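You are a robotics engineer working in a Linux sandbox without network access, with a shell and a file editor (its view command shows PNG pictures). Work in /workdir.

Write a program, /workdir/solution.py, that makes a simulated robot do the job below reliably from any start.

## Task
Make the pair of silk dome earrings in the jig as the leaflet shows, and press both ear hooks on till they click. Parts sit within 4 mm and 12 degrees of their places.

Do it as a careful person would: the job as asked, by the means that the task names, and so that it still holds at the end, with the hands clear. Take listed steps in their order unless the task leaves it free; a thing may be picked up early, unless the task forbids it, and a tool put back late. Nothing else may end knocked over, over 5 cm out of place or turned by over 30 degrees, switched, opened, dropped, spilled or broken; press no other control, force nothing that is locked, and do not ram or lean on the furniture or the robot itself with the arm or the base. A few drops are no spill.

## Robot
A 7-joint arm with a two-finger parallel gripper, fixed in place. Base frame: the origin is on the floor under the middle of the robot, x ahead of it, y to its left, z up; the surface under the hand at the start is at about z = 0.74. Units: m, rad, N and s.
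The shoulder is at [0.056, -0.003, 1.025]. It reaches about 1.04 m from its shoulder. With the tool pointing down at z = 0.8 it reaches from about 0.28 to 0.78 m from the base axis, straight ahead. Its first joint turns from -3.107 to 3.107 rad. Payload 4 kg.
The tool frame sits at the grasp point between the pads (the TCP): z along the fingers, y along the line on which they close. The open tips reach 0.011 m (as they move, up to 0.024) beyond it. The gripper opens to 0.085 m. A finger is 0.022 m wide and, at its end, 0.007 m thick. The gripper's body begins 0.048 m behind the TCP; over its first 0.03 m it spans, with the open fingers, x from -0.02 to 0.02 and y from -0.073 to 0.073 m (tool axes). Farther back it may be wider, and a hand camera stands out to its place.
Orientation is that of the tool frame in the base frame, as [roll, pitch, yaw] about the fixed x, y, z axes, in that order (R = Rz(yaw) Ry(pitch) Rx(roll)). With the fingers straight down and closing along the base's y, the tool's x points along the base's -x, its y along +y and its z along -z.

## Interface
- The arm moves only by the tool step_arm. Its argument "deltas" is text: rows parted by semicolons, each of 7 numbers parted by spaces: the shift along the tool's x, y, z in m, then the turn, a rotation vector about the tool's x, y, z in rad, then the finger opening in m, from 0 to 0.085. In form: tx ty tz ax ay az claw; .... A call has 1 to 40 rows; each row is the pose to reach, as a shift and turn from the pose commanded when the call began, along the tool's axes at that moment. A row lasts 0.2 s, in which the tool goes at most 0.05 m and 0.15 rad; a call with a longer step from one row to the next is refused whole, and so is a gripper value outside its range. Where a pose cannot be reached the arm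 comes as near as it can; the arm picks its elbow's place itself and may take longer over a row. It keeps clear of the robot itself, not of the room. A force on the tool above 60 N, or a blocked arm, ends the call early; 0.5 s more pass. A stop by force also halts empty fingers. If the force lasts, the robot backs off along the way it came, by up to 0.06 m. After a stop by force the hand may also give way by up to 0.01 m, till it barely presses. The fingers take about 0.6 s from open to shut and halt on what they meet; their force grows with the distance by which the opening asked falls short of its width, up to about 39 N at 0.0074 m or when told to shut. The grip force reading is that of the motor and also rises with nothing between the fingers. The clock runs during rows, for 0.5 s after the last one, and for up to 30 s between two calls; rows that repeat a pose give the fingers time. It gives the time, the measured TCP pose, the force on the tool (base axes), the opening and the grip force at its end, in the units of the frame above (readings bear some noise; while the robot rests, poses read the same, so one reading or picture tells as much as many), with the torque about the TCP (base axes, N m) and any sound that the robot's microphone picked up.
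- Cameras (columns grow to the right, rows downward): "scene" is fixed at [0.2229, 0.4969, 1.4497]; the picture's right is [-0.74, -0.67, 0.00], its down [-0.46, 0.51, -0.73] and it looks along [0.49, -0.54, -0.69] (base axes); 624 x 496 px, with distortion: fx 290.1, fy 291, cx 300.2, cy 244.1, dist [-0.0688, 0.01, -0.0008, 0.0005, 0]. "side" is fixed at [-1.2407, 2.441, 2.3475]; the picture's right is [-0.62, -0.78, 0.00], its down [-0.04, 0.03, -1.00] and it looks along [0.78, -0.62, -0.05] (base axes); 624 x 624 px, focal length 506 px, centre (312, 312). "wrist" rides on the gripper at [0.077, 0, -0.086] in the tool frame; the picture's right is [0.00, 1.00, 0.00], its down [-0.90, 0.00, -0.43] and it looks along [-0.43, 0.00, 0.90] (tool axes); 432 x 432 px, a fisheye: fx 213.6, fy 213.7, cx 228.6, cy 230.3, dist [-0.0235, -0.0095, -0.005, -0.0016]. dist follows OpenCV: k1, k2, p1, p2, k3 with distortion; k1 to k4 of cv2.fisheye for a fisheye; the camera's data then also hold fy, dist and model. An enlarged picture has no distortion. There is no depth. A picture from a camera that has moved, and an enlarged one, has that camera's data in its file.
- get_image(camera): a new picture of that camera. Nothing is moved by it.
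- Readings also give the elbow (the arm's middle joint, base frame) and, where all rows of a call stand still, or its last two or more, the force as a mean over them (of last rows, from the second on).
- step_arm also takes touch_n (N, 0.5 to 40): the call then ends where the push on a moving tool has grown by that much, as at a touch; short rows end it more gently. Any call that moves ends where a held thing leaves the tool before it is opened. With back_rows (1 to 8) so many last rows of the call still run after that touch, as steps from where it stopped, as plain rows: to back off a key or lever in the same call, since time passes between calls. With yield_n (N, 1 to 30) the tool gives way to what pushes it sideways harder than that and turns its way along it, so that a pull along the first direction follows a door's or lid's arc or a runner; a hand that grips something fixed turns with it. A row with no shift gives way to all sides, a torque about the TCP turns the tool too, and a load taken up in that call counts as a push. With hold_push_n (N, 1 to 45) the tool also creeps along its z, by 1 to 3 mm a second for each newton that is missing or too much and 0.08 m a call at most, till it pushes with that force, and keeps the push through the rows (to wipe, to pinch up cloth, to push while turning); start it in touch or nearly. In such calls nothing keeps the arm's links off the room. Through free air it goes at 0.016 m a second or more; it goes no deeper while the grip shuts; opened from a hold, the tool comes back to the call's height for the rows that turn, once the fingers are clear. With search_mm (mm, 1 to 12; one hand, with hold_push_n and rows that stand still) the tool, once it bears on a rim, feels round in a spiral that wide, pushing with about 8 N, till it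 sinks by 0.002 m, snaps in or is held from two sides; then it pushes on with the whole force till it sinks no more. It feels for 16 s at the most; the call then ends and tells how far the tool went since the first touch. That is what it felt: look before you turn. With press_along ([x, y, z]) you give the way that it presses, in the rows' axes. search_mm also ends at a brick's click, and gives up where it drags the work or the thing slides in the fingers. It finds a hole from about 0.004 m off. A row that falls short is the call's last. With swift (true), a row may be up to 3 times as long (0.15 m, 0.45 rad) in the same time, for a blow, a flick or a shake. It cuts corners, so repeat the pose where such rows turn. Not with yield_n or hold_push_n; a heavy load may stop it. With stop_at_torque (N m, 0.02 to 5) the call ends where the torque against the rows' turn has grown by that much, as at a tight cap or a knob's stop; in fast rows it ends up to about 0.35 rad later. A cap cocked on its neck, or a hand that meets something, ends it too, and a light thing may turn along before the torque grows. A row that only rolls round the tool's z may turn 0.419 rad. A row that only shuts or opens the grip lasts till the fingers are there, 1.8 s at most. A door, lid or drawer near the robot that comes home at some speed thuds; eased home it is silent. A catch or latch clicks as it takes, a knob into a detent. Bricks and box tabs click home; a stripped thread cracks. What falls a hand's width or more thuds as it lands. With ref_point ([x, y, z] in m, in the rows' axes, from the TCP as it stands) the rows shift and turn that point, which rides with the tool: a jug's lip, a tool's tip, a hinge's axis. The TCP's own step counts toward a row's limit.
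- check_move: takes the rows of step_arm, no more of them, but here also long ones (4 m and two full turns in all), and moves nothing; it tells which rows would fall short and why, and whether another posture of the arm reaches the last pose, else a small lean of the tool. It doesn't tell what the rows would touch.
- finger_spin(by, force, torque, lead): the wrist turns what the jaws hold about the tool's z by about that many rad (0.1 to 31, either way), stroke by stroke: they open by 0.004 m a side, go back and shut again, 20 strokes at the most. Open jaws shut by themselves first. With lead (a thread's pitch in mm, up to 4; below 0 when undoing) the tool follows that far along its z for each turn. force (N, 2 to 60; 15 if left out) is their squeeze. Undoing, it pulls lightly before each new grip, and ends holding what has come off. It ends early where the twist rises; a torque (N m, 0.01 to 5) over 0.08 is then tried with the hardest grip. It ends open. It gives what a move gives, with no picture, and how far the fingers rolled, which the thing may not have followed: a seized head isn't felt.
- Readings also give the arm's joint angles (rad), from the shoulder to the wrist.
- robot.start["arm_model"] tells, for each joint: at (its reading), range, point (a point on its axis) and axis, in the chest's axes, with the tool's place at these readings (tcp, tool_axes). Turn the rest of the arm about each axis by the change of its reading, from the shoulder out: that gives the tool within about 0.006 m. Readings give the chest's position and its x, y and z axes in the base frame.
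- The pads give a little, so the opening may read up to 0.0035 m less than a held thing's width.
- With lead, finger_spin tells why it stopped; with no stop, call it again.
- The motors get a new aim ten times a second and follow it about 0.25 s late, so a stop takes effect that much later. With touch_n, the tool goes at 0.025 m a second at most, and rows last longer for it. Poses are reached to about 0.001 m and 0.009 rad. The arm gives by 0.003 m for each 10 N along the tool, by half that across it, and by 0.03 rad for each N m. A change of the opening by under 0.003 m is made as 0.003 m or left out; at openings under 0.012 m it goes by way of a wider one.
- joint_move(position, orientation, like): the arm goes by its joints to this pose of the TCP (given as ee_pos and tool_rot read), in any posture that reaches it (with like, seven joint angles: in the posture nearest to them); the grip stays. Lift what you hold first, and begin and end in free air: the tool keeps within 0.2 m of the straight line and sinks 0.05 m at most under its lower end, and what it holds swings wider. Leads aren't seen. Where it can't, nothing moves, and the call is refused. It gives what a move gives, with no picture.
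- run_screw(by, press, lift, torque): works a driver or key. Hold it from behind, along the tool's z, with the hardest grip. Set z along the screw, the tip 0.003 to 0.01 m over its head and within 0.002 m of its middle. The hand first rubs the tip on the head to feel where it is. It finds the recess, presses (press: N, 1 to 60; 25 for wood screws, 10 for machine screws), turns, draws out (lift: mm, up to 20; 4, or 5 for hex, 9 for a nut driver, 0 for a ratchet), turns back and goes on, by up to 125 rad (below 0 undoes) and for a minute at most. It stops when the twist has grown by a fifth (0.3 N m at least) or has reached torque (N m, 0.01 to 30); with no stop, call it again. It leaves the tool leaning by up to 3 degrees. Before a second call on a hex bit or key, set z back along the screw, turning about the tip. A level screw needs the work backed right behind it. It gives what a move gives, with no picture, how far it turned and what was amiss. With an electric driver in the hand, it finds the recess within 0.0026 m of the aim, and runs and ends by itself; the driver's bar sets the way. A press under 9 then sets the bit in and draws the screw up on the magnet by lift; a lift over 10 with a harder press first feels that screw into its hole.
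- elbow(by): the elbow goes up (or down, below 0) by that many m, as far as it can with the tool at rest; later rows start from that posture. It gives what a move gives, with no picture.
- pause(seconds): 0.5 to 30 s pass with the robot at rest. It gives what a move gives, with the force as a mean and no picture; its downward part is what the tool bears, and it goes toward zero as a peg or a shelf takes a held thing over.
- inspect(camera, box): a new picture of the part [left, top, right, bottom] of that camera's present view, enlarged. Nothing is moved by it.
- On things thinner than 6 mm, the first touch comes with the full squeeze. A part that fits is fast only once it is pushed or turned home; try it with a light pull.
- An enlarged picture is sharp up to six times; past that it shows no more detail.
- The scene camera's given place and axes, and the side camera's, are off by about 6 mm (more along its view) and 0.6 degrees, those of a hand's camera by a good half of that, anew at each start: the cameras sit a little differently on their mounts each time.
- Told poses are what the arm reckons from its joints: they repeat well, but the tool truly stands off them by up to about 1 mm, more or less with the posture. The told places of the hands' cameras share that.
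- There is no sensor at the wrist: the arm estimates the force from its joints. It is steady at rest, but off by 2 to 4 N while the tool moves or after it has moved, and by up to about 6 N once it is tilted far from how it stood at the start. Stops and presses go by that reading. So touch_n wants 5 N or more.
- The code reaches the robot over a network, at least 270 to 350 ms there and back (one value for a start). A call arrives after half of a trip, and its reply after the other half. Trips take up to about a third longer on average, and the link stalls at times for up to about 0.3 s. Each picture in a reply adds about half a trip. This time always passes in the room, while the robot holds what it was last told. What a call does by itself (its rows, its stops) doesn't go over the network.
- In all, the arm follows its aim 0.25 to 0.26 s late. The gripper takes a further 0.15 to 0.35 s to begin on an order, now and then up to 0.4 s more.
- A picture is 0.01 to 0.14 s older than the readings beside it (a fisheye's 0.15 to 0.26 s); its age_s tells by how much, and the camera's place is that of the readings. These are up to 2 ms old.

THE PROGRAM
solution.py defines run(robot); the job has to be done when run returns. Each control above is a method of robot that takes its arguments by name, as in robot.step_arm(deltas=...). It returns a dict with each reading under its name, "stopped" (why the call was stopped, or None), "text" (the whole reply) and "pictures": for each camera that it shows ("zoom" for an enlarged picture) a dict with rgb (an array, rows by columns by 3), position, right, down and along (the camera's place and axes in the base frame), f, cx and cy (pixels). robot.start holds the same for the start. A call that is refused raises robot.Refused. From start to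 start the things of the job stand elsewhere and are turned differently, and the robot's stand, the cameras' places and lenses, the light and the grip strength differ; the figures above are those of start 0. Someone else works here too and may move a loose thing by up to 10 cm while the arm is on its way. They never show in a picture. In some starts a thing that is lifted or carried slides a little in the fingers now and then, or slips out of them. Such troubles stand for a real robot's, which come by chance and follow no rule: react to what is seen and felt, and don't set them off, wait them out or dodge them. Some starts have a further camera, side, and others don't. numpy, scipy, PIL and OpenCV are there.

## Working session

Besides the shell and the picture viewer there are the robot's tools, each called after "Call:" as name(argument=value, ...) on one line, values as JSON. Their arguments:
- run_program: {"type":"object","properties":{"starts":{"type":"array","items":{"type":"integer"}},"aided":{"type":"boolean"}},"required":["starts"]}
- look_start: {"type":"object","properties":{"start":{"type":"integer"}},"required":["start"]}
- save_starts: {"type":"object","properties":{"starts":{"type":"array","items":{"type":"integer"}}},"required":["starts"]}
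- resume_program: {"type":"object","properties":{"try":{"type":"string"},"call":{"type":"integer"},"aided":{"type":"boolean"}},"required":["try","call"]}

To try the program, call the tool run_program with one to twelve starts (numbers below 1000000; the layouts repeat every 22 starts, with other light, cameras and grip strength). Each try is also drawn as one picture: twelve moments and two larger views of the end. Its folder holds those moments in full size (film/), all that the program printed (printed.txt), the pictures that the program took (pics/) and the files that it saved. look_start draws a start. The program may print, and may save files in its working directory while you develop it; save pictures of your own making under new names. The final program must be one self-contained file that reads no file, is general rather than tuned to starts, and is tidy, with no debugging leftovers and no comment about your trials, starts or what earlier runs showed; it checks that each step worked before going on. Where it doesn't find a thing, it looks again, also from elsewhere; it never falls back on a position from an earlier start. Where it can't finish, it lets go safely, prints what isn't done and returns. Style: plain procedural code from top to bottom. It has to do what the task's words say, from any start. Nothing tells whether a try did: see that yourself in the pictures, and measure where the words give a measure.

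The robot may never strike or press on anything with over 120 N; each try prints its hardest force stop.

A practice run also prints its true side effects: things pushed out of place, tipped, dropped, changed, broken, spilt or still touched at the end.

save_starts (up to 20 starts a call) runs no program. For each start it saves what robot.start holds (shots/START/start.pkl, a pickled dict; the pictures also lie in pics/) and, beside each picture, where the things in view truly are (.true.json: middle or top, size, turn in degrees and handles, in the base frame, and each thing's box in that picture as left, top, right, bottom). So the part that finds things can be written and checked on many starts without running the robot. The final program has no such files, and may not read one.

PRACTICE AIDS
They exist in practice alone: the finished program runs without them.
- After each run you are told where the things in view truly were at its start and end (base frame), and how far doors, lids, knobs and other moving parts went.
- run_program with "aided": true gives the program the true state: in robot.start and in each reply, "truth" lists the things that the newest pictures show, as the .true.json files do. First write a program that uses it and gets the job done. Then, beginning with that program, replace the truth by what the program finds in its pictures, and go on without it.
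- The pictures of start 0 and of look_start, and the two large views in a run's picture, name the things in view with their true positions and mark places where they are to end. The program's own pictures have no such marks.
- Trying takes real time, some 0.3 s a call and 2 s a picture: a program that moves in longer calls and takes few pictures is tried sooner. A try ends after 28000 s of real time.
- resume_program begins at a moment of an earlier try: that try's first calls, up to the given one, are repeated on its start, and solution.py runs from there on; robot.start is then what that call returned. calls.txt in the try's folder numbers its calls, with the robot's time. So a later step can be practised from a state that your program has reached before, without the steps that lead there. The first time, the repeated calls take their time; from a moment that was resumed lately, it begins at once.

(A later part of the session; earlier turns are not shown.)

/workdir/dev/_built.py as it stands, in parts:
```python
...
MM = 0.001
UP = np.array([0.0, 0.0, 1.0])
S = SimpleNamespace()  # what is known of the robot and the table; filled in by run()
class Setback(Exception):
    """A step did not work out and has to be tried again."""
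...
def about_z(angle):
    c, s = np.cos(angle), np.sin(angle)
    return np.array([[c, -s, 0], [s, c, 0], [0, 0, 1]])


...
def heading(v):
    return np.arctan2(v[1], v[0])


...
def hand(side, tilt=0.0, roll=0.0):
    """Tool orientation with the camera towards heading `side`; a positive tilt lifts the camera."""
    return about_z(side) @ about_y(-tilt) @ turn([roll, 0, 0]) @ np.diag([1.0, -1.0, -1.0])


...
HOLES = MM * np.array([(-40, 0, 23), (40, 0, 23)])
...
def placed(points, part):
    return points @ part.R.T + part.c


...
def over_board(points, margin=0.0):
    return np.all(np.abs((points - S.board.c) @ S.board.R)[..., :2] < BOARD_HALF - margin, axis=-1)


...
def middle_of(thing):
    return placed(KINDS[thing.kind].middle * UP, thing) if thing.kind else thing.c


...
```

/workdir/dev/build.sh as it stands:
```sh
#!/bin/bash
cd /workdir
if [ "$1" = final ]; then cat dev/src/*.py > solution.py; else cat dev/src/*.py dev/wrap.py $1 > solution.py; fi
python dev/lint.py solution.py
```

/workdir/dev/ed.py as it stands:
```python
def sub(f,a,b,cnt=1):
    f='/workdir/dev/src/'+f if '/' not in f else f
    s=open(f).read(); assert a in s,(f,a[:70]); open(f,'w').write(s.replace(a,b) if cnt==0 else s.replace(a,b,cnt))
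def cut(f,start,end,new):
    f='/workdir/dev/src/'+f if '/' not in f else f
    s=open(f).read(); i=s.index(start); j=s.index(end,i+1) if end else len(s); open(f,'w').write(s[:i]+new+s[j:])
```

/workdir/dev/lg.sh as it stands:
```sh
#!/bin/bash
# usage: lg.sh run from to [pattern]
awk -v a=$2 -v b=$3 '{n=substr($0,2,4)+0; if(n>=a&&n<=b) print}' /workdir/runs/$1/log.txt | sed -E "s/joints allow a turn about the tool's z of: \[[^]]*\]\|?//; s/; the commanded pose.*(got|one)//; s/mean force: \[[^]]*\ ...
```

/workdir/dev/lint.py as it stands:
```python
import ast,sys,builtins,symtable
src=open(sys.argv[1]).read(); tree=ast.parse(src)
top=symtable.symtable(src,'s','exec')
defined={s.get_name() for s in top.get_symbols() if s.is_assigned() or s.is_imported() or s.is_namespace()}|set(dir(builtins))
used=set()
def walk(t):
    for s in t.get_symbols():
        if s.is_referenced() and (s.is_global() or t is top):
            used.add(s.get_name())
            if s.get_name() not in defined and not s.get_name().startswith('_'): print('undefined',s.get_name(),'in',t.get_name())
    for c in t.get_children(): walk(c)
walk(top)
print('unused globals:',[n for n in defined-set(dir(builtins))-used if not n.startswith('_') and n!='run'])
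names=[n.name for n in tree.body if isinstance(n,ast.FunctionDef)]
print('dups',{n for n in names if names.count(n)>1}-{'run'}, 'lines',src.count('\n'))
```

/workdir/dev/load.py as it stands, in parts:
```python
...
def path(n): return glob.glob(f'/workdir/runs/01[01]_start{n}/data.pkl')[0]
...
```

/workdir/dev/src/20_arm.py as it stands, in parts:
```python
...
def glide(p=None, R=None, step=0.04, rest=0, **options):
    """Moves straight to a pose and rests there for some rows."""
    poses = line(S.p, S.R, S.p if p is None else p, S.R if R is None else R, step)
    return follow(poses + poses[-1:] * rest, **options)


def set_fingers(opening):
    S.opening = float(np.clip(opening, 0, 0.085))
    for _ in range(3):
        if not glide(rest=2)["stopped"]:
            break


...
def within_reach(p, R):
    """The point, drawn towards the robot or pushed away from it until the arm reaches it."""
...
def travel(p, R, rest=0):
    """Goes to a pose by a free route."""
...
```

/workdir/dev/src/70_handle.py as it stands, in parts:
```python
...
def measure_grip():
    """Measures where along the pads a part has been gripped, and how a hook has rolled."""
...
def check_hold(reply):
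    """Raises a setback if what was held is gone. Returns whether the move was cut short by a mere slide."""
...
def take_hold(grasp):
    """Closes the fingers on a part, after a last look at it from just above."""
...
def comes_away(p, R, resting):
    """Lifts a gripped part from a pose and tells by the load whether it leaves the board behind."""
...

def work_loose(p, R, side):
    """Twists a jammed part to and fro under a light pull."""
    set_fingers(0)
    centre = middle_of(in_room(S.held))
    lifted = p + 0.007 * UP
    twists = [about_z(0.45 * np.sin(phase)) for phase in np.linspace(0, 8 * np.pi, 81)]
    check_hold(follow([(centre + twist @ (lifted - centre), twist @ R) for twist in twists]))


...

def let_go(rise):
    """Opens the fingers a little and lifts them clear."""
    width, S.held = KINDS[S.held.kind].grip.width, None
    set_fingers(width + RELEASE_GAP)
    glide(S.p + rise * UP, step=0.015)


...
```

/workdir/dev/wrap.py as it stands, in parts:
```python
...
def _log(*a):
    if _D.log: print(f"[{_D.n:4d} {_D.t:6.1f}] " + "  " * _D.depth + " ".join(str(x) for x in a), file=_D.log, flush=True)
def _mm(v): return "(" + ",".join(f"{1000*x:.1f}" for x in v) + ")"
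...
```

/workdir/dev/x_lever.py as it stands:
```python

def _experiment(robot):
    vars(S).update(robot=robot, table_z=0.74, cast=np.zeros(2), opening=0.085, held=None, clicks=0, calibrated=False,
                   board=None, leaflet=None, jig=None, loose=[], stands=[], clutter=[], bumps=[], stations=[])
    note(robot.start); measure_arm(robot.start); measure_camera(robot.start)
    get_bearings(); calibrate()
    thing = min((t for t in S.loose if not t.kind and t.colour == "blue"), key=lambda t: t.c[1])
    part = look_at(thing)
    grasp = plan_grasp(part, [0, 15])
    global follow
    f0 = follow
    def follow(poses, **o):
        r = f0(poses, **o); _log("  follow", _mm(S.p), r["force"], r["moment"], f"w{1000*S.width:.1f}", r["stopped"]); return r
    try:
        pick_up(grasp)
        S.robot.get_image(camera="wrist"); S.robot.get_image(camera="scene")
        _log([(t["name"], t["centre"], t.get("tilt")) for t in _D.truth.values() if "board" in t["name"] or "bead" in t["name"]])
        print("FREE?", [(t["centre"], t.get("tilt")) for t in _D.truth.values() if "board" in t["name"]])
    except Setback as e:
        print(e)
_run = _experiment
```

Call:
run_program(starts=[4,26,48,70], aided=true)

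```text
start 4: the program ran to its end; ended at 146 s after 66 calls; force stops 0; side effects: jhumka bead1 is still touched; picture: runs/016_start4/film.png
truly, at the start (base frame, m): earring jig middle [0.49, 0.043, 0.762], turned -121.0 degrees; pearl drop pin middle [0.5, 0.21, 0.783], turned -90.0 degrees; silk dome middle [0.664, 0.147, 0.761], turned -26.0 degrees; silk bead middle [0.66, -0.047, 0.758], turned 103.0 degrees; pearl drop pin middle [0.5, -0.06, 0.783], turned -90.0 degrees; silk dome middle [0.687, -0.126, 0.761], turned -43.0 degrees; silk bead middle [0.614, -0.125, 0.758], turned 114.0 degrees; ear hook middle [0.564, -0.067, 0.757], turned -140.0 degrees; earring board middle [0.585, 0.075, 0.749], turned -90.0 degrees; earring leaflet middle [0.87, 0.039, 0.873], turned -91.0 degrees
truly, at the end (base frame, m): earring jig middle [0.492, 0.042, 0.762], turned -120.0 degrees; pearl drop pin middle [0.501, 0.209, 0.783], turned -89.0 degrees; silk dome middle [0.664, 0.147, 0.761], turned -25.0 degrees; pearl drop pin middle [0.503, -0.061, 0.783], turned -89.0 degrees; silk dome middle [0.69, -0.126, 0.761], turned -43.0 degrees; stone spacer middle [0.658, 0.014, 0.755], turned -150.0 degrees; silk bead middle [0.614, -0.125, 0.789], turned 96.0 degrees; ear hook middle [0.566, -0.068, 0.757], turned -139.0 degrees; earring board middle [0.587, 0.074, 0.749], turned -89.0 degrees; earring leaflet middle [0.87, 0.039, 0.873], turned -91.0 degrees
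FREE? [([0.587, 0.074, 0.749], 0)]
t=145 calls=66 cpu=8 []

start 26: the program ran to its end; ended at 143 s after 66 calls; force stops 0; side effects: jhumka bead1 is still touched; picture: runs/016_start26/film.png
truly, at the start (base frame, m): earring jig middle [0.49, 0.043, 0.762], turned -121.0 degrees; pearl drop pin middle [0.5, 0.21, 0.783], turned -90.0 degrees; silk dome middle [0.664, 0.147, 0.761], turned -26.0 degrees; pearl drop pin middle [0.5, -0.06, 0.783], turned -90.0 degrees; silk dome middle [0.687, -0.126, 0.761], turned -43.0 degrees; silk bead middle [0.614, -0.125, 0.758], turned 114.0 degrees; ear hook middle [0.564, -0.067, 0.757], turned -140.0 degrees; earring board middle [0.585, 0.075, 0.749], turned -90.0 degrees
truly, at the end (base frame, m): earring jig middle [0.491, 0.043, 0.762], turned -120.0 degrees; pearl drop pin middle [0.5, 0.21, 0.783], turned -90.0 degrees; silk dome middle [0.664, 0.148, 0.761], turned -25.0 degrees; pearl drop pin middle [0.501, -0.06, 0.783], turned -90.0 degrees; silk dome middle [0.688, -0.125, 0.761], turned -43.0 degrees; silk bead middle [0.614, -0.124, 0.79], turned 111.0 degrees; ear hook middle [0.565, -0.067, 0.757], turned -139.0 degrees; earring board middle [0.585, 0.076, 0.749], turned -90.0 degrees; earring leaflet middle [0.87, 0.039, 0.873], turned -91.0 degrees
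FREE? [([0.585, 0.076, 0.749], 0)]
t=142 calls=66 cpu=8 []

start 48: the program ran to its end; ended at 99 s after 55 calls; force stops 0; side effects: none; picture: runs/016_start48/film.png
truly, at the start (base frame, m): earring jig middle [0.49, 0.043, 0.762], turned -121.0 degrees; pearl drop pin middle [0.5, 0.21, 0.783], turned -90.0 degrees; silk dome middle [0.664, 0.147, 0.761], turned -26.0 degrees; silk bead middle [0.66, -0.047, 0.758], turned 103.0 degrees; pearl drop pin middle [0.5, -0.06, 0.783], turned -90.0 degrees; silk dome middle [0.687, -0.126, 0.761], turned -43.0 degrees; silk bead middle [0.614, -0.125, 0.758], turned 114.0 degrees; ear hook middle [0.564, -0.067, 0.757], turned -140.0 degrees; earring board middle [0.585, 0.075, 0.749], turned -90.0 degrees
truly, at the end (base frame, m): earring jig middle [0.492, 0.042, 0.762], turned -120.0 degrees; pearl drop pin middle [0.501, 0.21, 0.783], turned -91.0 degrees; silk dome middle [0.664, 0.148, 0.761], turned -25.0 degrees; silk bead middle [0.661, -0.046, 0.758], turned 103.0 degrees; pearl drop pin middle [0.501, -0.059, 0.783], turned -88.0 degrees; silk dome middle [0.689, -0.125, 0.761], turned -43.0 degrees; silk bead middle [0.615, -0.124, 0.758], turned 112.0 degrees; ear hook middle [0.565, -0.067, 0.757], turned -138.0 degrees; earring board middle [0.586, 0.076, 0.749], turned -90.0 degrees; earring leaflet middle [0.87, 0.039, 0.873], turned -91.0 degrees
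the bead slipped out
t=99 calls=55 cpu=7 [] 55:the bead slipped out

start 70: the program ran to its end; ended at 151 s after 70 calls; force stops 0; side effects: jhumka bead1 is still touched; picture: runs/016_start70/film.png
truly, at the start (base frame, m): earring jig middle [0.49, 0.043, 0.762], turned -121.0 degrees; pearl drop pin middle [0.5, 0.21, 0.783], turned -90.0 degrees; silk dome middle [0.664, 0.147, 0.761], turned -26.0 degrees; stone spacer middle [0.659, 0.247, 0.755], turned 177.0 degrees; silk bead middle [0.66, -0.047, 0.758], turned 103.0 degrees; pearl drop pin middle [0.5, -0.06, 0.783], turned -90.0 degrees; silk dome middle [0.687, -0.126, 0.761], turned -43.0 degrees; silk bead middle [0.614, -0.125, 0.758], turned 114.0 degrees; ear hook middle [0.612, 0.152, 0.757], turned -125.0 degrees; earring board middle [0.585, 0.075, 0.749], turned -90.0 degrees
truly, at the end (base frame, m): earring jig middle [0.49, 0.043, 0.762], turned -120.0 degrees; pearl drop pin middle [0.499, 0.21, 0.783], turned -90.0 degrees; silk dome middle [0.662, 0.148, 0.761], turned -26.0 degrees; stone spacer middle [0.657, 0.248, 0.755], turned 177.0 degrees; silk bead middle [0.658, -0.046, 0.758], turned 103.0 degrees; pearl drop pin middle [0.5, -0.06, 0.783], turned -89.0 degrees; silk dome middle [0.685, -0.125, 0.761], turned -43.0 degrees; stone spacer middle [0.654, 0.015, 0.755], turned -150.0 degrees; silk bead middle [0.612, -0.123, 0.787], turned 96.0 degrees; ear hook middle [0.562, -0.067, 0.757], turned -139.0 degrees; ear hook middle [0.61, 0.152, 0.757], turned -125.0 degrees; earring board middle [0.585, 0.076, 0.749], turned -90.0 degrees; earring leaflet middle [0.87, 0.039, 0.873], turned -91.0 degrees
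FREE? [([0.585, 0.076, 0.749], 0)]
t=149 calls=70 cpu=8 []
```

```bash
cd /workdir; for s in 4 26 48 70; do echo == $s; W=150 dev/lg.sh 016_start$s 50 76 | grep -v "step_arm\|take_hold" | sed -E 's/\] \[[^]]*\]/]/'; done
```

```text
== 4
50 follow (614.0,-124.5,776.9) [-4.5, 1.8, 0.5] w17.1 None
51 measure_grip() -> None (-0.7,-0.2,26.1) slant0.2 m0.75 w17.1 room bead(614.5,-124.8,750.6) tilt0.6 ax1 x0 err(0.6,0.2,-0.4) Ttilt4 Tyaw114.0 
52 follow (614.2,-124.2,780.7) [-2.2, 0.0, -9.1] w17.1 None
52 work_loose((614.5,-125.4,776.7), M, 1)
53 follow (614.3,-124.3,780.2) [0.1, 2.0, -8.5] w16.7 None
56 follow (614.6,-125.9,783.3) [-3.3, 1.6, -7.7] w16.3 None
57 follow (614.5,-126.1,782.9) [-2.2, -2.0, -7.3] w16.3 None
57 work_loose((614.5,-125.4,776.7), M, -1)
58 follow (614.5,-126.1,782.9) [-2.3, -2.0, -7.3] w16.3 None
61 follow (614.3,-124.0,786.0) [-1.1, 1.1, 0.2] w15.2 None
62 follow (614.6,-126.3,782.7) [-0.9, 1.3, 0.8] w15.2 None
63 follow (614.8,-125.0,791.1) [-0.9, 0.6, 1.5] w15.2 None
64 follow (614.2,-124.9,809.1) [-1.9, 0.7, -3.2] w15.2 None
66 [('silk bead', [0.614, -0.125, 0.789], 2), ('earring board', [0.587, 0.074, 0.749], 0)]
== 26
50 follow (614.7,-124.0,776.5) [0.1, 0.5, 0.6] w16.4 None
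51 measure_grip() -> None (-0.0,-0.0,25.6) slant-0.2 m0.65 w16.4 room bead(614.7,-123.7,751.1) tilt0.1 ax41 x-0 err(1.7,0.3,0.1) Ttilt5 Tyaw111.0 
52 follow (614.8,-124.0,778.8) [-0.5, 3.3, -9.5] w16.4 None
52 work_loose((614.7,-123.8,776.7), M, 1)
53 follow (614.6,-124.0,779.2) [0.7, 3.8, -9.0] w16.4 None
56 follow (614.6,-124.8,784.7) [0.0, 1.5, -9.3] w16.4 None
57 follow (614.9,-124.6,782.2) [0.4, -2.1, -9.1] w16.4 None
57 work_loose((614.7,-123.8,776.7), M, -1)
58 follow (615.0,-124.5,782.1) [0.7, -2.5, -9.2] w16.4 None
61 follow (614.8,-122.9,786.7) [0.4, 0.8, -0.1] w15.1 None
62 follow (614.1,-123.7,782.5) [-0.3, 0.5, 1.2] w15.1 None
63 follow (614.7,-123.9,790.7) [-0.2, 1.5, -0.9] w15.1 None
64 follow (615.2,-123.6,808.8) [-0.7, 1.0, -0.6] w15.1 None
66 [('silk bead', [0.614, -0.124, 0.79], 7), ('earring board', [0.585, 0.076, 0.749], 0)]
== 48
50 follow (613.7,-123.6,776.9) [2.6, -2.6, 0.4] w17.3 None
51 measure_grip() -> None (0.2,0.1,26.3) slant0.0 m0.71 w17.3 room bead(613.4,-123.5,750.6) tilt0.1 ax47 x0 err(0.4,1.5,-0.4) Ttilt5 Tyaw114.0 
52 follow (613.2,-123.6,779.6) [1.0, -2.1, -8.8] w17.3 None
52 work_loose((613.7,-123.3,776.9), M, 1)
53 follow (615.4,-123.0,789.2) [-1.6, 1.9, 10.2] w0.0 None
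54 follow (617.0,-123.3,789.4) [0.1, -0.4, 3.5] w0.0 stopped in row 1: the held thing left the tool
55 follow (616.8,-123.6,789.8) [-1.3, -1.0, 0.8] w0.0 None
55 !! work_loose: Setback the bead slipped out
== 70
51 follow (613.8,-124.1,795.1) [-2.0, -0.7, -0.2] w25.2 None
52 follow (613.4,-123.7,782.7) [-0.1, 0.0, -0.7] w25.2 None
53 follow (613.5,-123.9,775.3) [0.4, 1.8, -0.4] w25.2 None
54 follow (613.0,-122.9,774.8) [-0.9, 2.8, -0.6] w17.2 None
55 measure_grip() -> None (-1.3,0.5,24.6) slant0.3 m0.71 w17.2 room bead(613.4,-123.8,750.1) tilt0.4 ax32 x0 err(-0.5,1.2,-0.9) Ttilt5 Tyaw114.0 
56 follow (612.1,-123.1,778.7) [-1.3, 2.3, -8.6] w16.8 None
56 work_loose((612.6,-123.0,774.7), M, 1)
57 follow (612.1,-123.2,778.5) [-2.7, 1.5, -8.7] w16.8 None
60 follow (613.1,-123.6,782.2) [0.2, 0.6, -9.9] w16.4 None
61 follow (612.9,-123.6,780.3) [1.0, -0.3, -9.8] w16.4 None
61 work_loose((612.6,-123.0,774.7), M, -1)
62 follow (612.9,-123.6,780.3) [0.9, -0.5, -9.6] w16.4 None
65 follow (612.5,-122.2,784.5) [0.3, 2.1, -0.2] w14.8 None
66 follow (613.0,-123.5,781.4) [-0.5, 0.1, 0.3] w14.8 None
67 follow (612.5,-122.5,788.4) [1.7, -0.8, -1.1] w14.8 None
68 follow (611.8,-122.5,805.9) [-0.2, -0.1, -1.3] w14.8 None
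70 [('silk bead', [0.658, -0.046, 0.758], 0), ('silk bead', [0.612, -0.123, 0.787], 2), ('earring board', [0.585, 0.076, 0.749], 0)]
```

```bash
cd /workdir; python - <<'E'
import sys; sys.path.insert(0,'dev')
from ed import *
cut('70_handle.py','def work_loose','def let_go','''def work_loose(p, R, resting):
    """Twists a part that is jammed on one of the board's pegs to and fro under a light pull, till it comes off."""
    kind, centre = S.held.kind, p + R @ middle_of(S.held)
    twists = [about_z(0.45 * np.sin(phase)) for phase in np.linspace(0, 8 * np.pi, 80)]
    for _ in range(4):
        check_hold(follow([(centre + 0.007 * UP + twist @ (p - centre), twist @ R) for twist in twists]))
        if comes_away(p, R, resting):
            raise Setback(f"the {kind} was jammed and has to be gripped anew")
    glide(p, R, step=3 * MM)
    let_go(0.04)
    raise Setback(f"the {kind} is jammed on the board")


def pick_up(grasp):
    """Grips a thing and lifts it."""
    take_hold(grasp)
    if grasp.part.kind == "jig":
        S.jig = None
    else:
        measure_grip()
        before = S.p, S.R, S.force[2]
        if not comes_away(*before) and over_board(middle_of(grasp.part)):
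            work_loose(*before)
    check_hold(glide(S.p + 0.02 * UP, step=0.01))


''')
E
cat > dev/x_drop.py <<'E'

# fault injection: drop some parts on the way to the jig
_MAXCALLS, _MAXSET = 1150, 16
_X = SimpleNamespace(done=set(), rng=None)
_put_on = put_on
def put_on(station):
    kind = S.held.kind
    if _X.rng is None:
        _X.rng = np.random.default_rng(int(abs(S.lens["f"] * 1e3 + S.mount_error[0] * 1e7)))
        _X.kinds = set(_X.rng.choice(["pin", "spacer", "bead", "hook"], 2, replace=False)) | {"dome"}
    if kind in _X.kinds and kind not in _X.done:
        _X.done.add(kind)
        f = _X.rng.uniform(0.1, 1.0)
        goal = placed(HOLES[station.hole], S.jig)
        p = np.r_[(1 - f) * S.p[:2] + f * goal[:2] + _X.rng.normal(0, 0.015, 2), S.table_z + _X.rng.uniform(0.11, 0.135) + 0.02 * (kind == "pin")]
        R = hand(heading(p) + _X.rng.uniform(-1, 1), 0.9 if kind == "dome" else _X.rng.uniform(0, 0.4))
        if kind == "dome":
            R = hand(heading(p) + _X.rng.choice([-1.5, 1.5]), 1.15); p[2] = S.table_z + 0.1
        try:
            travel(within_reach(p, R), R)
            _log("INJECT drop", kind, _mm(S.p))
            keep = S.opening; held, S.held = S.held, None
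            set_fingers(0.06); set_fingers(keep); S.held = held
        except Setback as e:
            _log("INJECT failed", e)
    return _put_on(station)
E
dev/build.sh dev/x_drop.py
```

```text
unused globals: []
dups {'put_on'} lines 1944
```

Call:
run_program(starts=[22,23,24,25,26,27,28,29,30,31,32,33], aided=true)

```text
start 22: the program ran to its end; ended at 1257 s after 676 calls; force stops 0; side effects: none; picture: runs/017_start22/film.png
truly, at the start (base frame, m): earring jig middle [0.557, -0.009, 0.761], turned 22.0 degrees; pearl drop pin middle [0.6, 0.11, 0.783], turned -90.0 degrees; silk dome middle [0.787, -0.206, 0.761], turned -74.0 degrees; pearl drop pin middle [0.6, -0.16, 0.783], turned -90.0 degrees; silk dome middle [0.777, -0.115, 0.761], turned 40.0 degrees
truly, at the end (base frame, m): earring jig middle [0.494, -0.002, 0.751], turned 90.0 degrees; silk dome middle [0.494, 0.038, 0.775], turned -111.0 degrees; stone spacer middle [0.494, 0.038, 0.789], turned 57.0 degrees; silk bead middle [0.494, 0.038, 0.8], turned -173.0 degrees; silk dome middle [0.494, -0.042, 0.775], turned 62.0 degrees; ear hook middle [0.494, -0.043, 0.822], turned -91.0 degrees; ear hook middle [0.494, 0.037, 0.822], turned -90.0 degrees; earring board middle [0.685, -0.025, 0.749], turned -90.0 degrees
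t=1256 calls=676 cpu=65 [5, 5] 153:the dome slipped out; 175:the dome is not in its place; 292:the spacer slipped out; 314:the spacer is not in its place; 499:the hook slipped out; 521:the hook is not in its place; 591:the hook is no longer where it was

start 23: the program ran to its end; ended at 1806 s after 982 calls; force stops 0; side effects: none; picture: runs/017_start23/film.png
truly, at the start (base frame, m): earring jig middle [0.523, -0.005, 0.762], turned -179.0 degrees; pearl drop pin middle [0.55, 0.16, 0.783], turned -90.0 degrees; silk dome middle [0.725, -0.076, 0.761], turned 9.0 degrees; stone spacer middle [0.625, -0.042, 0.755], turned -169.0 degrees; silk bead middle [0.615, 0.186, 0.758], turned 8.0 degrees; pearl drop pin middle [0.55, -0.11, 0.783], turned -90.0 degrees; silk dome middle [0.644, 0.104, 0.761], turned -130.0 degrees; silk bead middle [0.709, -0.134, 0.758], turned -42.0 degrees; ear hook middle [0.676, 0.009, 0.757], turned 163.0 degrees; ear hook middle [0.755, 0.019, 0.75], turned -90.0 degrees
truly, at the end (base frame, m): earring jig middle [0.472, 0.031, 0.751], turned -81.0 degrees; silk dome middle [0.478, -0.008, 0.775], turned 49.0 degrees; stone spacer middle [0.466, 0.07, 0.789], turned -157.0 degrees; silk bead middle [0.477, -0.008, 0.8], turned 11.0 degrees; silk dome middle [0.466, 0.07, 0.775], turned 66.0 degrees; stone spacer middle [0.478, -0.008, 0.789], turned -22.0 degrees; silk bead middle [0.465, 0.07, 0.8], turned -35.0 degrees; ear hook middle [0.466, 0.069, 0.822], turned -80.0 degrees; ear hook middle [0.478, -0.01, 0.822], turned -80.0 degrees; earring board middle [0.635, 0.025, 0.749], turned -90.0 degrees
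t=1806 calls=982 cpu=137 [5, 5] 79:the pin slipped out; 105:the pin is not in its place; 283:the dome slipped out; 305:the dome is not in its place; 449:the fingers met something beside the dome; 492:the dome is no longer where it was; 524:the dome slipped out; 576:the place for the dome is not to be seen; 612:the dome is not in its place; 799:the hook slipped out; 821:the hook is not in its place

start 24: the program ran to its end; ended at 1293 s after 726 calls; force stops 0; side effects: none; picture: runs/017_start24/film.png
truly, at the start (base frame, m): earring jig middle [0.515, 0.113, 0.762], turned 145.0 degrees; pearl drop pin middle [0.55, 0.21, 0.783], turned -90.0 degrees; silk dome middle [0.671, 0.258, 0.761], turned -96.0 degrees; silk bead middle [0.748, 0.159, 0.758], turned 95.0 degrees; pearl drop pin middle [0.55, -0.06, 0.783], turned -90.0 degrees; silk dome middle [0.671, 0.036, 0.761], turned 32.0 degrees; silk bead middle [0.608, -0.002, 0.758], turned -134.0 degrees; ear hook middle [0.697, 0.213, 0.757], turned 60.0 degrees
truly, at the end (base frame, m): earring jig middle [0.445, 0.096, 0.751], turned 89.0 degrees; silk dome middle [0.445, 0.136, 0.775], turned -107.0 degrees; stone spacer middle [0.445, 0.135, 0.789], turned 161.0 degrees; silk bead middle [0.445, 0.135, 0.8], turned 95.0 degrees; silk dome middle [0.444, 0.056, 0.775], turned -177.0 degrees; ear hook middle [0.444, 0.054, 0.822], turned -92.0 degrees; ear hook middle [0.445, 0.134, 0.822], turned -91.0 degrees; earring board middle [0.635, 0.075, 0.749], turned -90.0 degrees
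t=1293 calls=726 cpu=73 [5, 5] 83:the pin slipped out; 109:the pin is not in its place; 270:the dome slipped out; 292:the dome is not in its place; 406:the spacer slipped out; 428:the spacer is not in its place

start 25: the program ran to its end; ended at 1658 s after 879 calls; force stops 0; side effects: none; picture: runs/017_start25/film.png
truly, at the start (base frame, m): earring jig middle [0.556, -0.033, 0.761], turned -126.0 degrees; silk dome middle [0.744, 0.189, 0.761], turned -85.0 degrees; pearl drop pin middle [0.6, -0.16, 0.783], turned -90.0 degrees; silk dome middle [0.71, -0.015, 0.761], turned -113.0 degrees
truly, at the end (base frame, m): earring jig middle [0.495, -0.026, 0.751], turned -90.0 degrees; silk dome middle [0.495, -0.066, 0.775], turned -51.0 degrees; stone spacer middle [0.494, 0.015, 0.789], turned -33.0 degrees; silk bead middle [0.494, 0.015, 0.8], turned 160.0 degrees; silk dome middle [0.494, 0.014, 0.775], turned 45.0 degrees; stone spacer middle [0.494, -0.065, 0.789], turned -110.0 degrees; silk bead middle [0.495, -0.065, 0.8], turned 163.0 degrees; ear hook middle [0.494, 0.013, 0.822], turned -90.0 degrees; ear hook middle [0.494, -0.067, 0.822], turned -92.0 degrees; earring board middle [0.685, -0.025, 0.749], turned -90.0 degrees
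t=1657 calls=879 cpu=104 [5, 5] 147:the dome slipped out; 169:the dome is not in its place; 467:the spacer slipped out; 489:the spacer is not in its place; 674:the hook slipped out; 696:the hook is not in its place; 775:the hook slipped out

start 26: the program ran to its end; ended at 1914 s after 1150 calls; force stops 0; side effects: none; picture: runs/017_start26/film.png
truly, at the start (base frame, m): earring jig middle [0.49, 0.043, 0.762], turned -121.0 degrees; pearl drop pin middle [0.5, 0.21, 0.783], turned -90.0 degrees; silk dome middle [0.664, 0.147, 0.761], turned -26.0 degrees; pearl drop pin middle [0.5, -0.06, 0.783], turned -90.0 degrees; silk dome middle [0.687, -0.126, 0.761], turned -43.0 degrees; silk bead middle [0.614, -0.125, 0.758], turned 114.0 degrees; ear hook middle [0.564, -0.067, 0.757], turned -140.0 degrees; earring board middle [0.585, 0.075, 0.749], turned -90.0 degrees
truly, at the end (base frame, m): earring jig middle [0.397, 0.035, 0.751], turned -90.0 degrees; pearl drop pin middle [0.397, -0.005, 0.784], turned -96.0 degrees; silk dome middle [0.664, 0.147, 0.761], turned -26.0 degrees; pearl drop pin middle [0.399, -0.117, 0.744], turned 164.0 degrees; silk dome middle [0.687, -0.126, 0.761], turned -43.0 degrees; silk bead middle [0.612, -0.126, 0.759], turned 109.0 degrees; ear hook middle [0.564, -0.067, 0.757], turned -139.0 degrees; earring board middle [0.585, 0.075, 0.749], turned -90.0 degrees
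CAPPED
t=1914 calls=1150 cpu=124 [1, 0] 79:the pin slipped out; 105:the pin is not in its place; 214:the pin cannot be gripped the right way; 417:the pin cannot be gripped the right way; 526:the pin cannot be gripped the right way; 634:the pin cannot be gripped the right way; 743:the pin cannot be gripped the right way; 852:the pin cannot be gripped the right way; 961:the pin cannot be gripped the right way; 1069:the pin cannot be gripped the right way

start 27: the program ran to its end; ended at 1224 s after 635 calls; force stops 0; side effects: none; picture: runs/017_start27/film.png
truly, at the start (base frame, m): earring jig middle [0.537, -0.103, 0.762], turned 50.0 degrees; pearl drop pin middle [0.55, 0.06, 0.783], turned -90.0 degrees; silk dome middle [0.732, 0.001, 0.761], turned -119.0 degrees; silk bead middle [0.729, -0.079, 0.758], turned -103.0 degrees; pearl drop pin middle [0.55, -0.21, 0.783], turned -90.0 degrees; silk dome middle [0.674, -0.292, 0.761], turned -56.0 degrees; stone spacer middle [0.636, -0.11, 0.755], turned -44.0 degrees; silk bead middle [0.743, -0.201, 0.758], turned 129.0 degrees; ear hook middle [0.736, 0.101, 0.757], turned 74.0 degrees; ear hook middle [0.68, -0.096, 0.757], turned -29.0 degrees; earring board middle [0.635, -0.075, 0.749], turned -90.0 degrees
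truly, at the end (base frame, m): earring jig middle [0.446, -0.094, 0.751], turned 90.0 degrees; silk dome middle [0.446, -0.054, 0.775], turned -88.0 degrees; stone spacer middle [0.446, -0.054, 0.789], turned 40.0 degrees; silk dome middle [0.445, -0.134, 0.775], turned 129.0 degrees; silk bead middle [0.446, -0.054, 0.8], turned 133.0 degrees; ear hook middle [0.446, -0.055, 0.822], turned -91.0 degrees; ear hook middle [0.445, -0.135, 0.822], turned -91.0 degrees; earring board middle [0.635, -0.075, 0.749], turned -90.0 degrees
t=1224 calls=635 cpu=62 [5, 5] 148:the dome slipped out; 174:the dome is not in its place; 292:the spacer slipped out; 314:the spacer is not in its place; 408:the bead slipped out; 430:the bead is not in its place

start 28: the program ran to its end; ended at 1615 s after 813 calls; force stops 0; side effects: none; picture: runs/017_start28/film.png
truly, at the start (base frame, m): earring jig middle [0.59, 0.022, 0.762], turned 17.0 degrees; silk dome middle [0.66, 0.162, 0.761], turned 130.0 degrees; silk dome middle [0.713, -0.017, 0.761], turned -111.0 degrees; earring board middle [0.685, 0.025, 0.749], turned -90.0 degrees
truly, at the end (base frame, m): earring jig middle [0.494, 0.027, 0.751], turned 90.0 degrees; silk dome middle [0.495, 0.066, 0.775], turned -154.0 degrees; stone spacer middle [0.495, 0.066, 0.789], turned 178.0 degrees; silk dome middle [0.494, -0.013, 0.775], turned -150.0 degrees; silk bead middle [0.495, 0.066, 0.8], turned -157.0 degrees; ear hook middle [0.495, 0.065, 0.822], turned -90.0 degrees; ear hook middle [0.494, -0.014, 0.822], turned -91.0 degrees; earring board middle [0.685, 0.025, 0.749], turned -90.0 degrees
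t=1614 calls=813 cpu=99 [5, 5] 87:the pin slipped out; 113:the pin is not in its place; 235:the dome slipped out; 257:the dome is not in its place; 577:the bead slipped out; 599:the bead is not in its place

start 29: the program ran to its end; ended at 1572 s after 1027 calls; force stops 0; side effects: none; picture: runs/017_start29/film.png
truly, at the start (base frame, m): earring jig middle [0.633, -0.091, 0.762], turned 87.0 degrees; pearl drop pin middle [0.6, 0.06, 0.783], turned -90.0 degrees; silk dome middle [0.759, 0.123, 0.761], turned 91.0 degrees; stone spacer middle [0.667, 0.076, 0.755], turned -126.0 degrees; silk bead middle [0.745, -0.065, 0.758], turned 174.0 degrees; pearl drop pin middle [0.6, -0.21, 0.783], turned -90.0 degrees; silk dome middle [0.703, -0.172, 0.761], turned 83.0 degrees; silk bead middle [0.778, -0.087, 0.758], turned 96.0 degrees; earring board middle [0.685, -0.075, 0.749], turned -90.0 degrees
truly, at the end (base frame, m): earring jig middle [0.633, -0.091, 0.762], turned 87.0 degrees; pearl drop pin middle [0.629, -0.131, 0.795], turned -108.0 degrees; silk dome middle [0.629, -0.131, 0.794], turned 83.0 degrees; stone spacer middle [0.667, 0.076, 0.755], turned -126.0 degrees; silk bead middle [0.745, -0.065, 0.758], turned 174.0 degrees; pearl drop pin middle [0.635, -0.051, 0.795], turned 73.0 degrees; silk dome middle [0.655, -0.131, 0.787], turned 117.0 degrees; stone spacer middle [0.753, -0.279, 0.755], turned 37.0 degrees; silk bead middle [0.778, -0.087, 0.758], turned 96.0 degrees; ear hook middle [0.752, -0.134, 0.757], turned -19.0 degrees; ear hook middle [0.817, -0.142, 0.754], turned -135.0 degrees; earring board middle [0.685, -0.075, 0.749], turned -90.0 degrees; earring leaflet middle [0.948, -0.079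, 0.873], turned -87.0 degrees
CAPPED
t=1572 calls=1027 cpu=80 [2, 1] 63:the pin slipped out; 89:the pin is not in its place; 192:no pin is to be seen; 248:no pin is to be seen; 304:no pin is to be seen; 360:no pin is to be seen; 416:no pin is to be seen; 514:the dome slipped out; 536:the dome is not in its place; 635:no dome is to be seen; 691:no dome is to be seen; 747:no dome is to be seen; 803:no dome is to be seen; 859:no dome is to be seen; 915:no dome is to be seen; 971:no dome is to be seen; 1027:no dome is to be seen

start 30: the program ran to its end; ended at 1608 s after 886 calls; force stops 0; side effects: none; picture: runs/017_start30/film.png
truly, at the start (base frame, m): earring jig middle [0.511, 0.052, 0.761], turned 85.0 degrees; pearl drop pin middle [0.55, 0.16, 0.783], turned -90.0 degrees; silk dome middle [0.63, -0.025, 0.761], turned 174.0 degrees; silk bead middle [0.685, 0.132, 0.758], turned 115.0 degrees; pearl drop pin middle [0.55, -0.11, 0.783], turned -90.0 degrees; silk dome middle [0.697, -0.141, 0.761], turned 89.0 degrees; stone spacer middle [0.697, 0.002, 0.755], turned -139.0 degrees; silk bead middle [0.723, -0.096, 0.758], turned -19.0 degrees; ear hook middle [0.731, 0.139, 0.757], turned 5.0 degrees; earring board middle [0.635, 0.025, 0.749], turned -90.0 degrees
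truly, at the end (base frame, m): earring jig middle [0.444, 0.046, 0.751], turned 90.0 degrees; silk dome middle [0.444, 0.006, 0.775], turned -38.0 degrees; stone spacer middle [0.444, 0.006, 0.789], turned -4.0 degrees; silk bead middle [0.444, 0.006, 0.8], turned 75.0 degrees; silk dome middle [0.443, 0.086, 0.775], turned 89.0 degrees; stone spacer middle [0.444, 0.086, 0.789], turned -90.0 degrees; silk bead middle [0.444, 0.086, 0.8], turned 34.0 degrees; ear hook middle [0.443, 0.085, 0.822], turned -89.0 degrees; ear hook middle [0.444, 0.005, 0.822], turned -90.0 degrees; earring board middle [0.635, 0.025, 0.749], turned -90.0 degrees
t=1608 calls=886 cpu=83 [5, 5] 87:the pin slipped out; 113:the pin is not in its place; 220:no pin is to be seen; 246:the fingers did not close on the pin; 302:no pin is to be seen; 340:the fingers did not close on the pin; 467:the dome slipped out; 489:the dome is not in its place; 726:the hook slipped out; 748:the hook is not in its place

start 31: the program ran to its end; ended at 1616 s after 872 calls; force stops 0; side effects: none; picture: runs/017_start31/film.png
truly, at the start (base frame, m): earring jig middle [0.569, -0.195, 0.762], turned -180.0 degrees; pearl drop pin middle [0.6, 0.01, 0.783], turned -90.0 degrees; silk dome middle [0.8, -0.217, 0.761], turned -81.0 degrees; silk bead middle [0.74, -0.031, 0.758], turned 57.0 degrees; pearl drop pin middle [0.6, -0.26, 0.783], turned -90.0 degrees; silk dome middle [0.786, -0.067, 0.761], turned 90.0 degrees; ear hook middle [0.771, 0.05, 0.757], turned -77.0 degrees; earring board middle [0.685, -0.125, 0.749], turned -90.0 degrees
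truly, at the end (base frame, m): earring jig middle [0.494, -0.104, 0.751], turned 90.0 degrees; silk dome middle [0.494, -0.064, 0.775], turned -94.0 degrees; stone spacer middle [0.494, -0.144, 0.789], turned 114.0 degrees; silk bead middle [0.495, -0.145, 0.8], turned 54.0 degrees; silk dome middle [0.494, -0.144, 0.775], turned 150.0 degrees; stone spacer middle [0.494, -0.064, 0.789], turned 26.0 degrees; silk bead middle [0.494, -0.064, 0.8], turned -143.0 degrees; ear hook middle [0.494, -0.146, 0.822], turned -92.0 degrees; ear hook middle [0.494, -0.066, 0.822], turned -88.0 degrees; earring board middle [0.685, -0.125, 0.749], turned -90.0 degrees
t=1615 calls=872 cpu=113 [5, 5] 130:the dome is no longer where it was; 168:the dome slipped out; 190:the dome is not in its place; 432:the dome cannot be gripped the right way; 565:the bead slipped out; 587:the bead is not in its place; 681:the hook slipped out; 703:the hook is not in its place

start 32: the program ran to its end; ended at 1303 s after 675 calls; force stops 0; side effects: none; picture: runs/017_start32/film.png
truly, at the start (base frame, m): earring jig middle [0.719, -0.293, 0.76], turned -2.0 degrees; pearl drop pin middle [0.55, 0.11, 0.783], turned -90.0 degrees; silk dome middle [0.7, -0.181, 0.761], turned 167.0 degrees; stone spacer middle [0.618, 0.01, 0.755], turned 58.0 degrees; silk bead middle [0.685, 0.029, 0.758], turned 32.0 degrees; pearl drop pin middle [0.55, -0.16, 0.783], turned -90.0 degrees; silk dome middle [0.665, -0.096, 0.761], turned -76.0 degrees; stone spacer middle [0.722, -0.232, 0.755], turned 169.0 degrees; silk bead middle [0.739, -0.035, 0.758], turned 103.0 degrees; ear hook middle [0.672, -0.049, 0.757], turned -111.0 degrees; ear hook middle [0.733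, -0.099, 0.757], turned -78.0 degrees
truly, at the end (base frame, m): earring jig middle [0.445, -0.105, 0.751], turned 90.0 degrees; pearl drop pin middle [0.445, -0.065, 0.784], turned -79.0 degrees; silk dome middle [0.445, -0.145, 0.775], turned -167.0 degrees; stone spacer middle [0.618, 0.01, 0.755], turned 58.0 degrees; silk bead middle [0.502, -0.076, 0.747], turned 162.0 degrees; pearl drop pin middle [0.445, -0.145, 0.784], turned 163.0 degrees; silk dome middle [0.436, 0.028, 0.75], turned -105.0 degrees; stone spacer middle [0.445, -0.144, 0.789], turned 149.0 degrees; silk bead middle [0.739, -0.035, 0.758], turned 103.0 degrees; ear hook middle [0.672, -0.049, 0.757], turned -111.0 degrees; ear hook middle [0.733, -0.099, 0.757], turned -78.0 degrees; earring board middle [0.635, -0.025, 0.749], turned -90.0 degrees; earring leaflet middle [0.914, -0.016, 0.873], turned -86.0 degrees
CAPPED
t=1302 calls=675 cpu=140 [3, 1] 150:the dome slipped out; 172:the dome is not in its place; 198:the fingers did not close on the dome; 291:the dome is not seen in the fingers; 318:the dome is not seen in the fingers; 345:the dome is not seen in the fingers; 372:the dome is not seen in the fingers; 399:the dome is not seen in the fingers; 426:the dome is not seen in the fingers; 453:the dome is not seen in the fingers; 480:the dome is not seen in the fingers; 507:the dome is not seen in the fingers; 534:the dome is not seen in the fingers; 561:the dome is not seen in the fingers; 588:the dome is not seen in the fingers; 653:t

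start 33: the program ran to its end; ended at 1527 s after 802 calls; force stops 0; side effects: none; picture: runs/017_start33/film.png
truly, at the start (base frame, m): earring jig middle [0.533, 0.077, 0.762], turned -176.0 degrees; pearl drop pin middle [0.55, 0.16, 0.783], turned -90.0 degrees; silk dome middle [0.674, 0.127, 0.761], turned -109.0 degrees; silk dome middle [0.748, -0.047, 0.761], turned -28.0 degrees
truly, at the end (base frame, m): earring jig middle [0.446, 0.085, 0.751], turned -90.0 degrees; silk dome middle [0.446, 0.125, 0.775], turned 138.0 degrees; stone spacer middle [0.445, 0.125, 0.789], turned 138.0 degrees; silk dome middle [0.446, 0.045, 0.775], turned -29.0 degrees; silk bead middle [0.446, 0.125, 0.8], turned 69.0 degrees; ear hook middle [0.446, 0.044, 0.822], turned -90.0 degrees; ear hook middle [0.446, 0.124, 0.822], turned -91.0 degrees; earring board middle [0.635, 0.025, 0.749], turned -90.0 degrees
t=1526 calls=802 cpu=100 [5, 5] 83:the pin slipped out; 109:the pin is not in its place; 195:the dome is no longer where it was; 233:the dome slipped out; 255:the dome is not in its place; 288:there is no free way; 510:the spacer slipped out; 532:the spacer is not in its place
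```

```bash
cd /workdir; ls; wc -l dev/src/*.py; cat dev/lg.sh; cat dev/build.sh
```

```text
dev
pics
runs
shots
solution.py
start0
   76 dev/src/10_head.py
  111 dev/src/15_parts.py
  223 dev/src/20_arm.py
  110 dev/src/30_camera.py
  263 dev/src/40_vision.py
  223 dev/src/50_table.py
  141 dev/src/60_find.py
  326 dev/src/70_handle.py
  342 dev/src/80_build.py
 1815 total
#!/bin/bash
# usage: lg.sh run from to [pattern]
awk -v a=$2 -v b=$3 '{n=substr($0,2,4)+0; if(n>=a&&n<=b) print}' /workdir/runs/$1/log.txt | sed -E "s/joints allow a turn about the tool's z of: \[[^]]*\]\|?//; s/; the commanded pose.*(got|one)//; s/mean force: \[[^]]*\]\|?//; s/the force on the tool changed by as much as was asked/TOUCH/; s/^\[ *([0-9]+) +[0-9.]+\] +/\1 /; s/^(.*)(look_at|plan_grasp|take_hold)\((.{0,30}).*\) ->/\1\2 ->/" | grep -vE "=> (find|sight_seat) -> [a-zT]|^[0-9]+ (take_hold|sight_seat|let_go|find)\(" | grep -E "${4:-.}" | cut -c1-${W:-190}
#!/bin/bash
cd /workdir
if [ "$1" = final ]; then cat dev/src/*.py > solution.py; else cat dev/src/*.py dev/wrap.py $1 > solution.py; fi
python dev/lint.py solution.py
```

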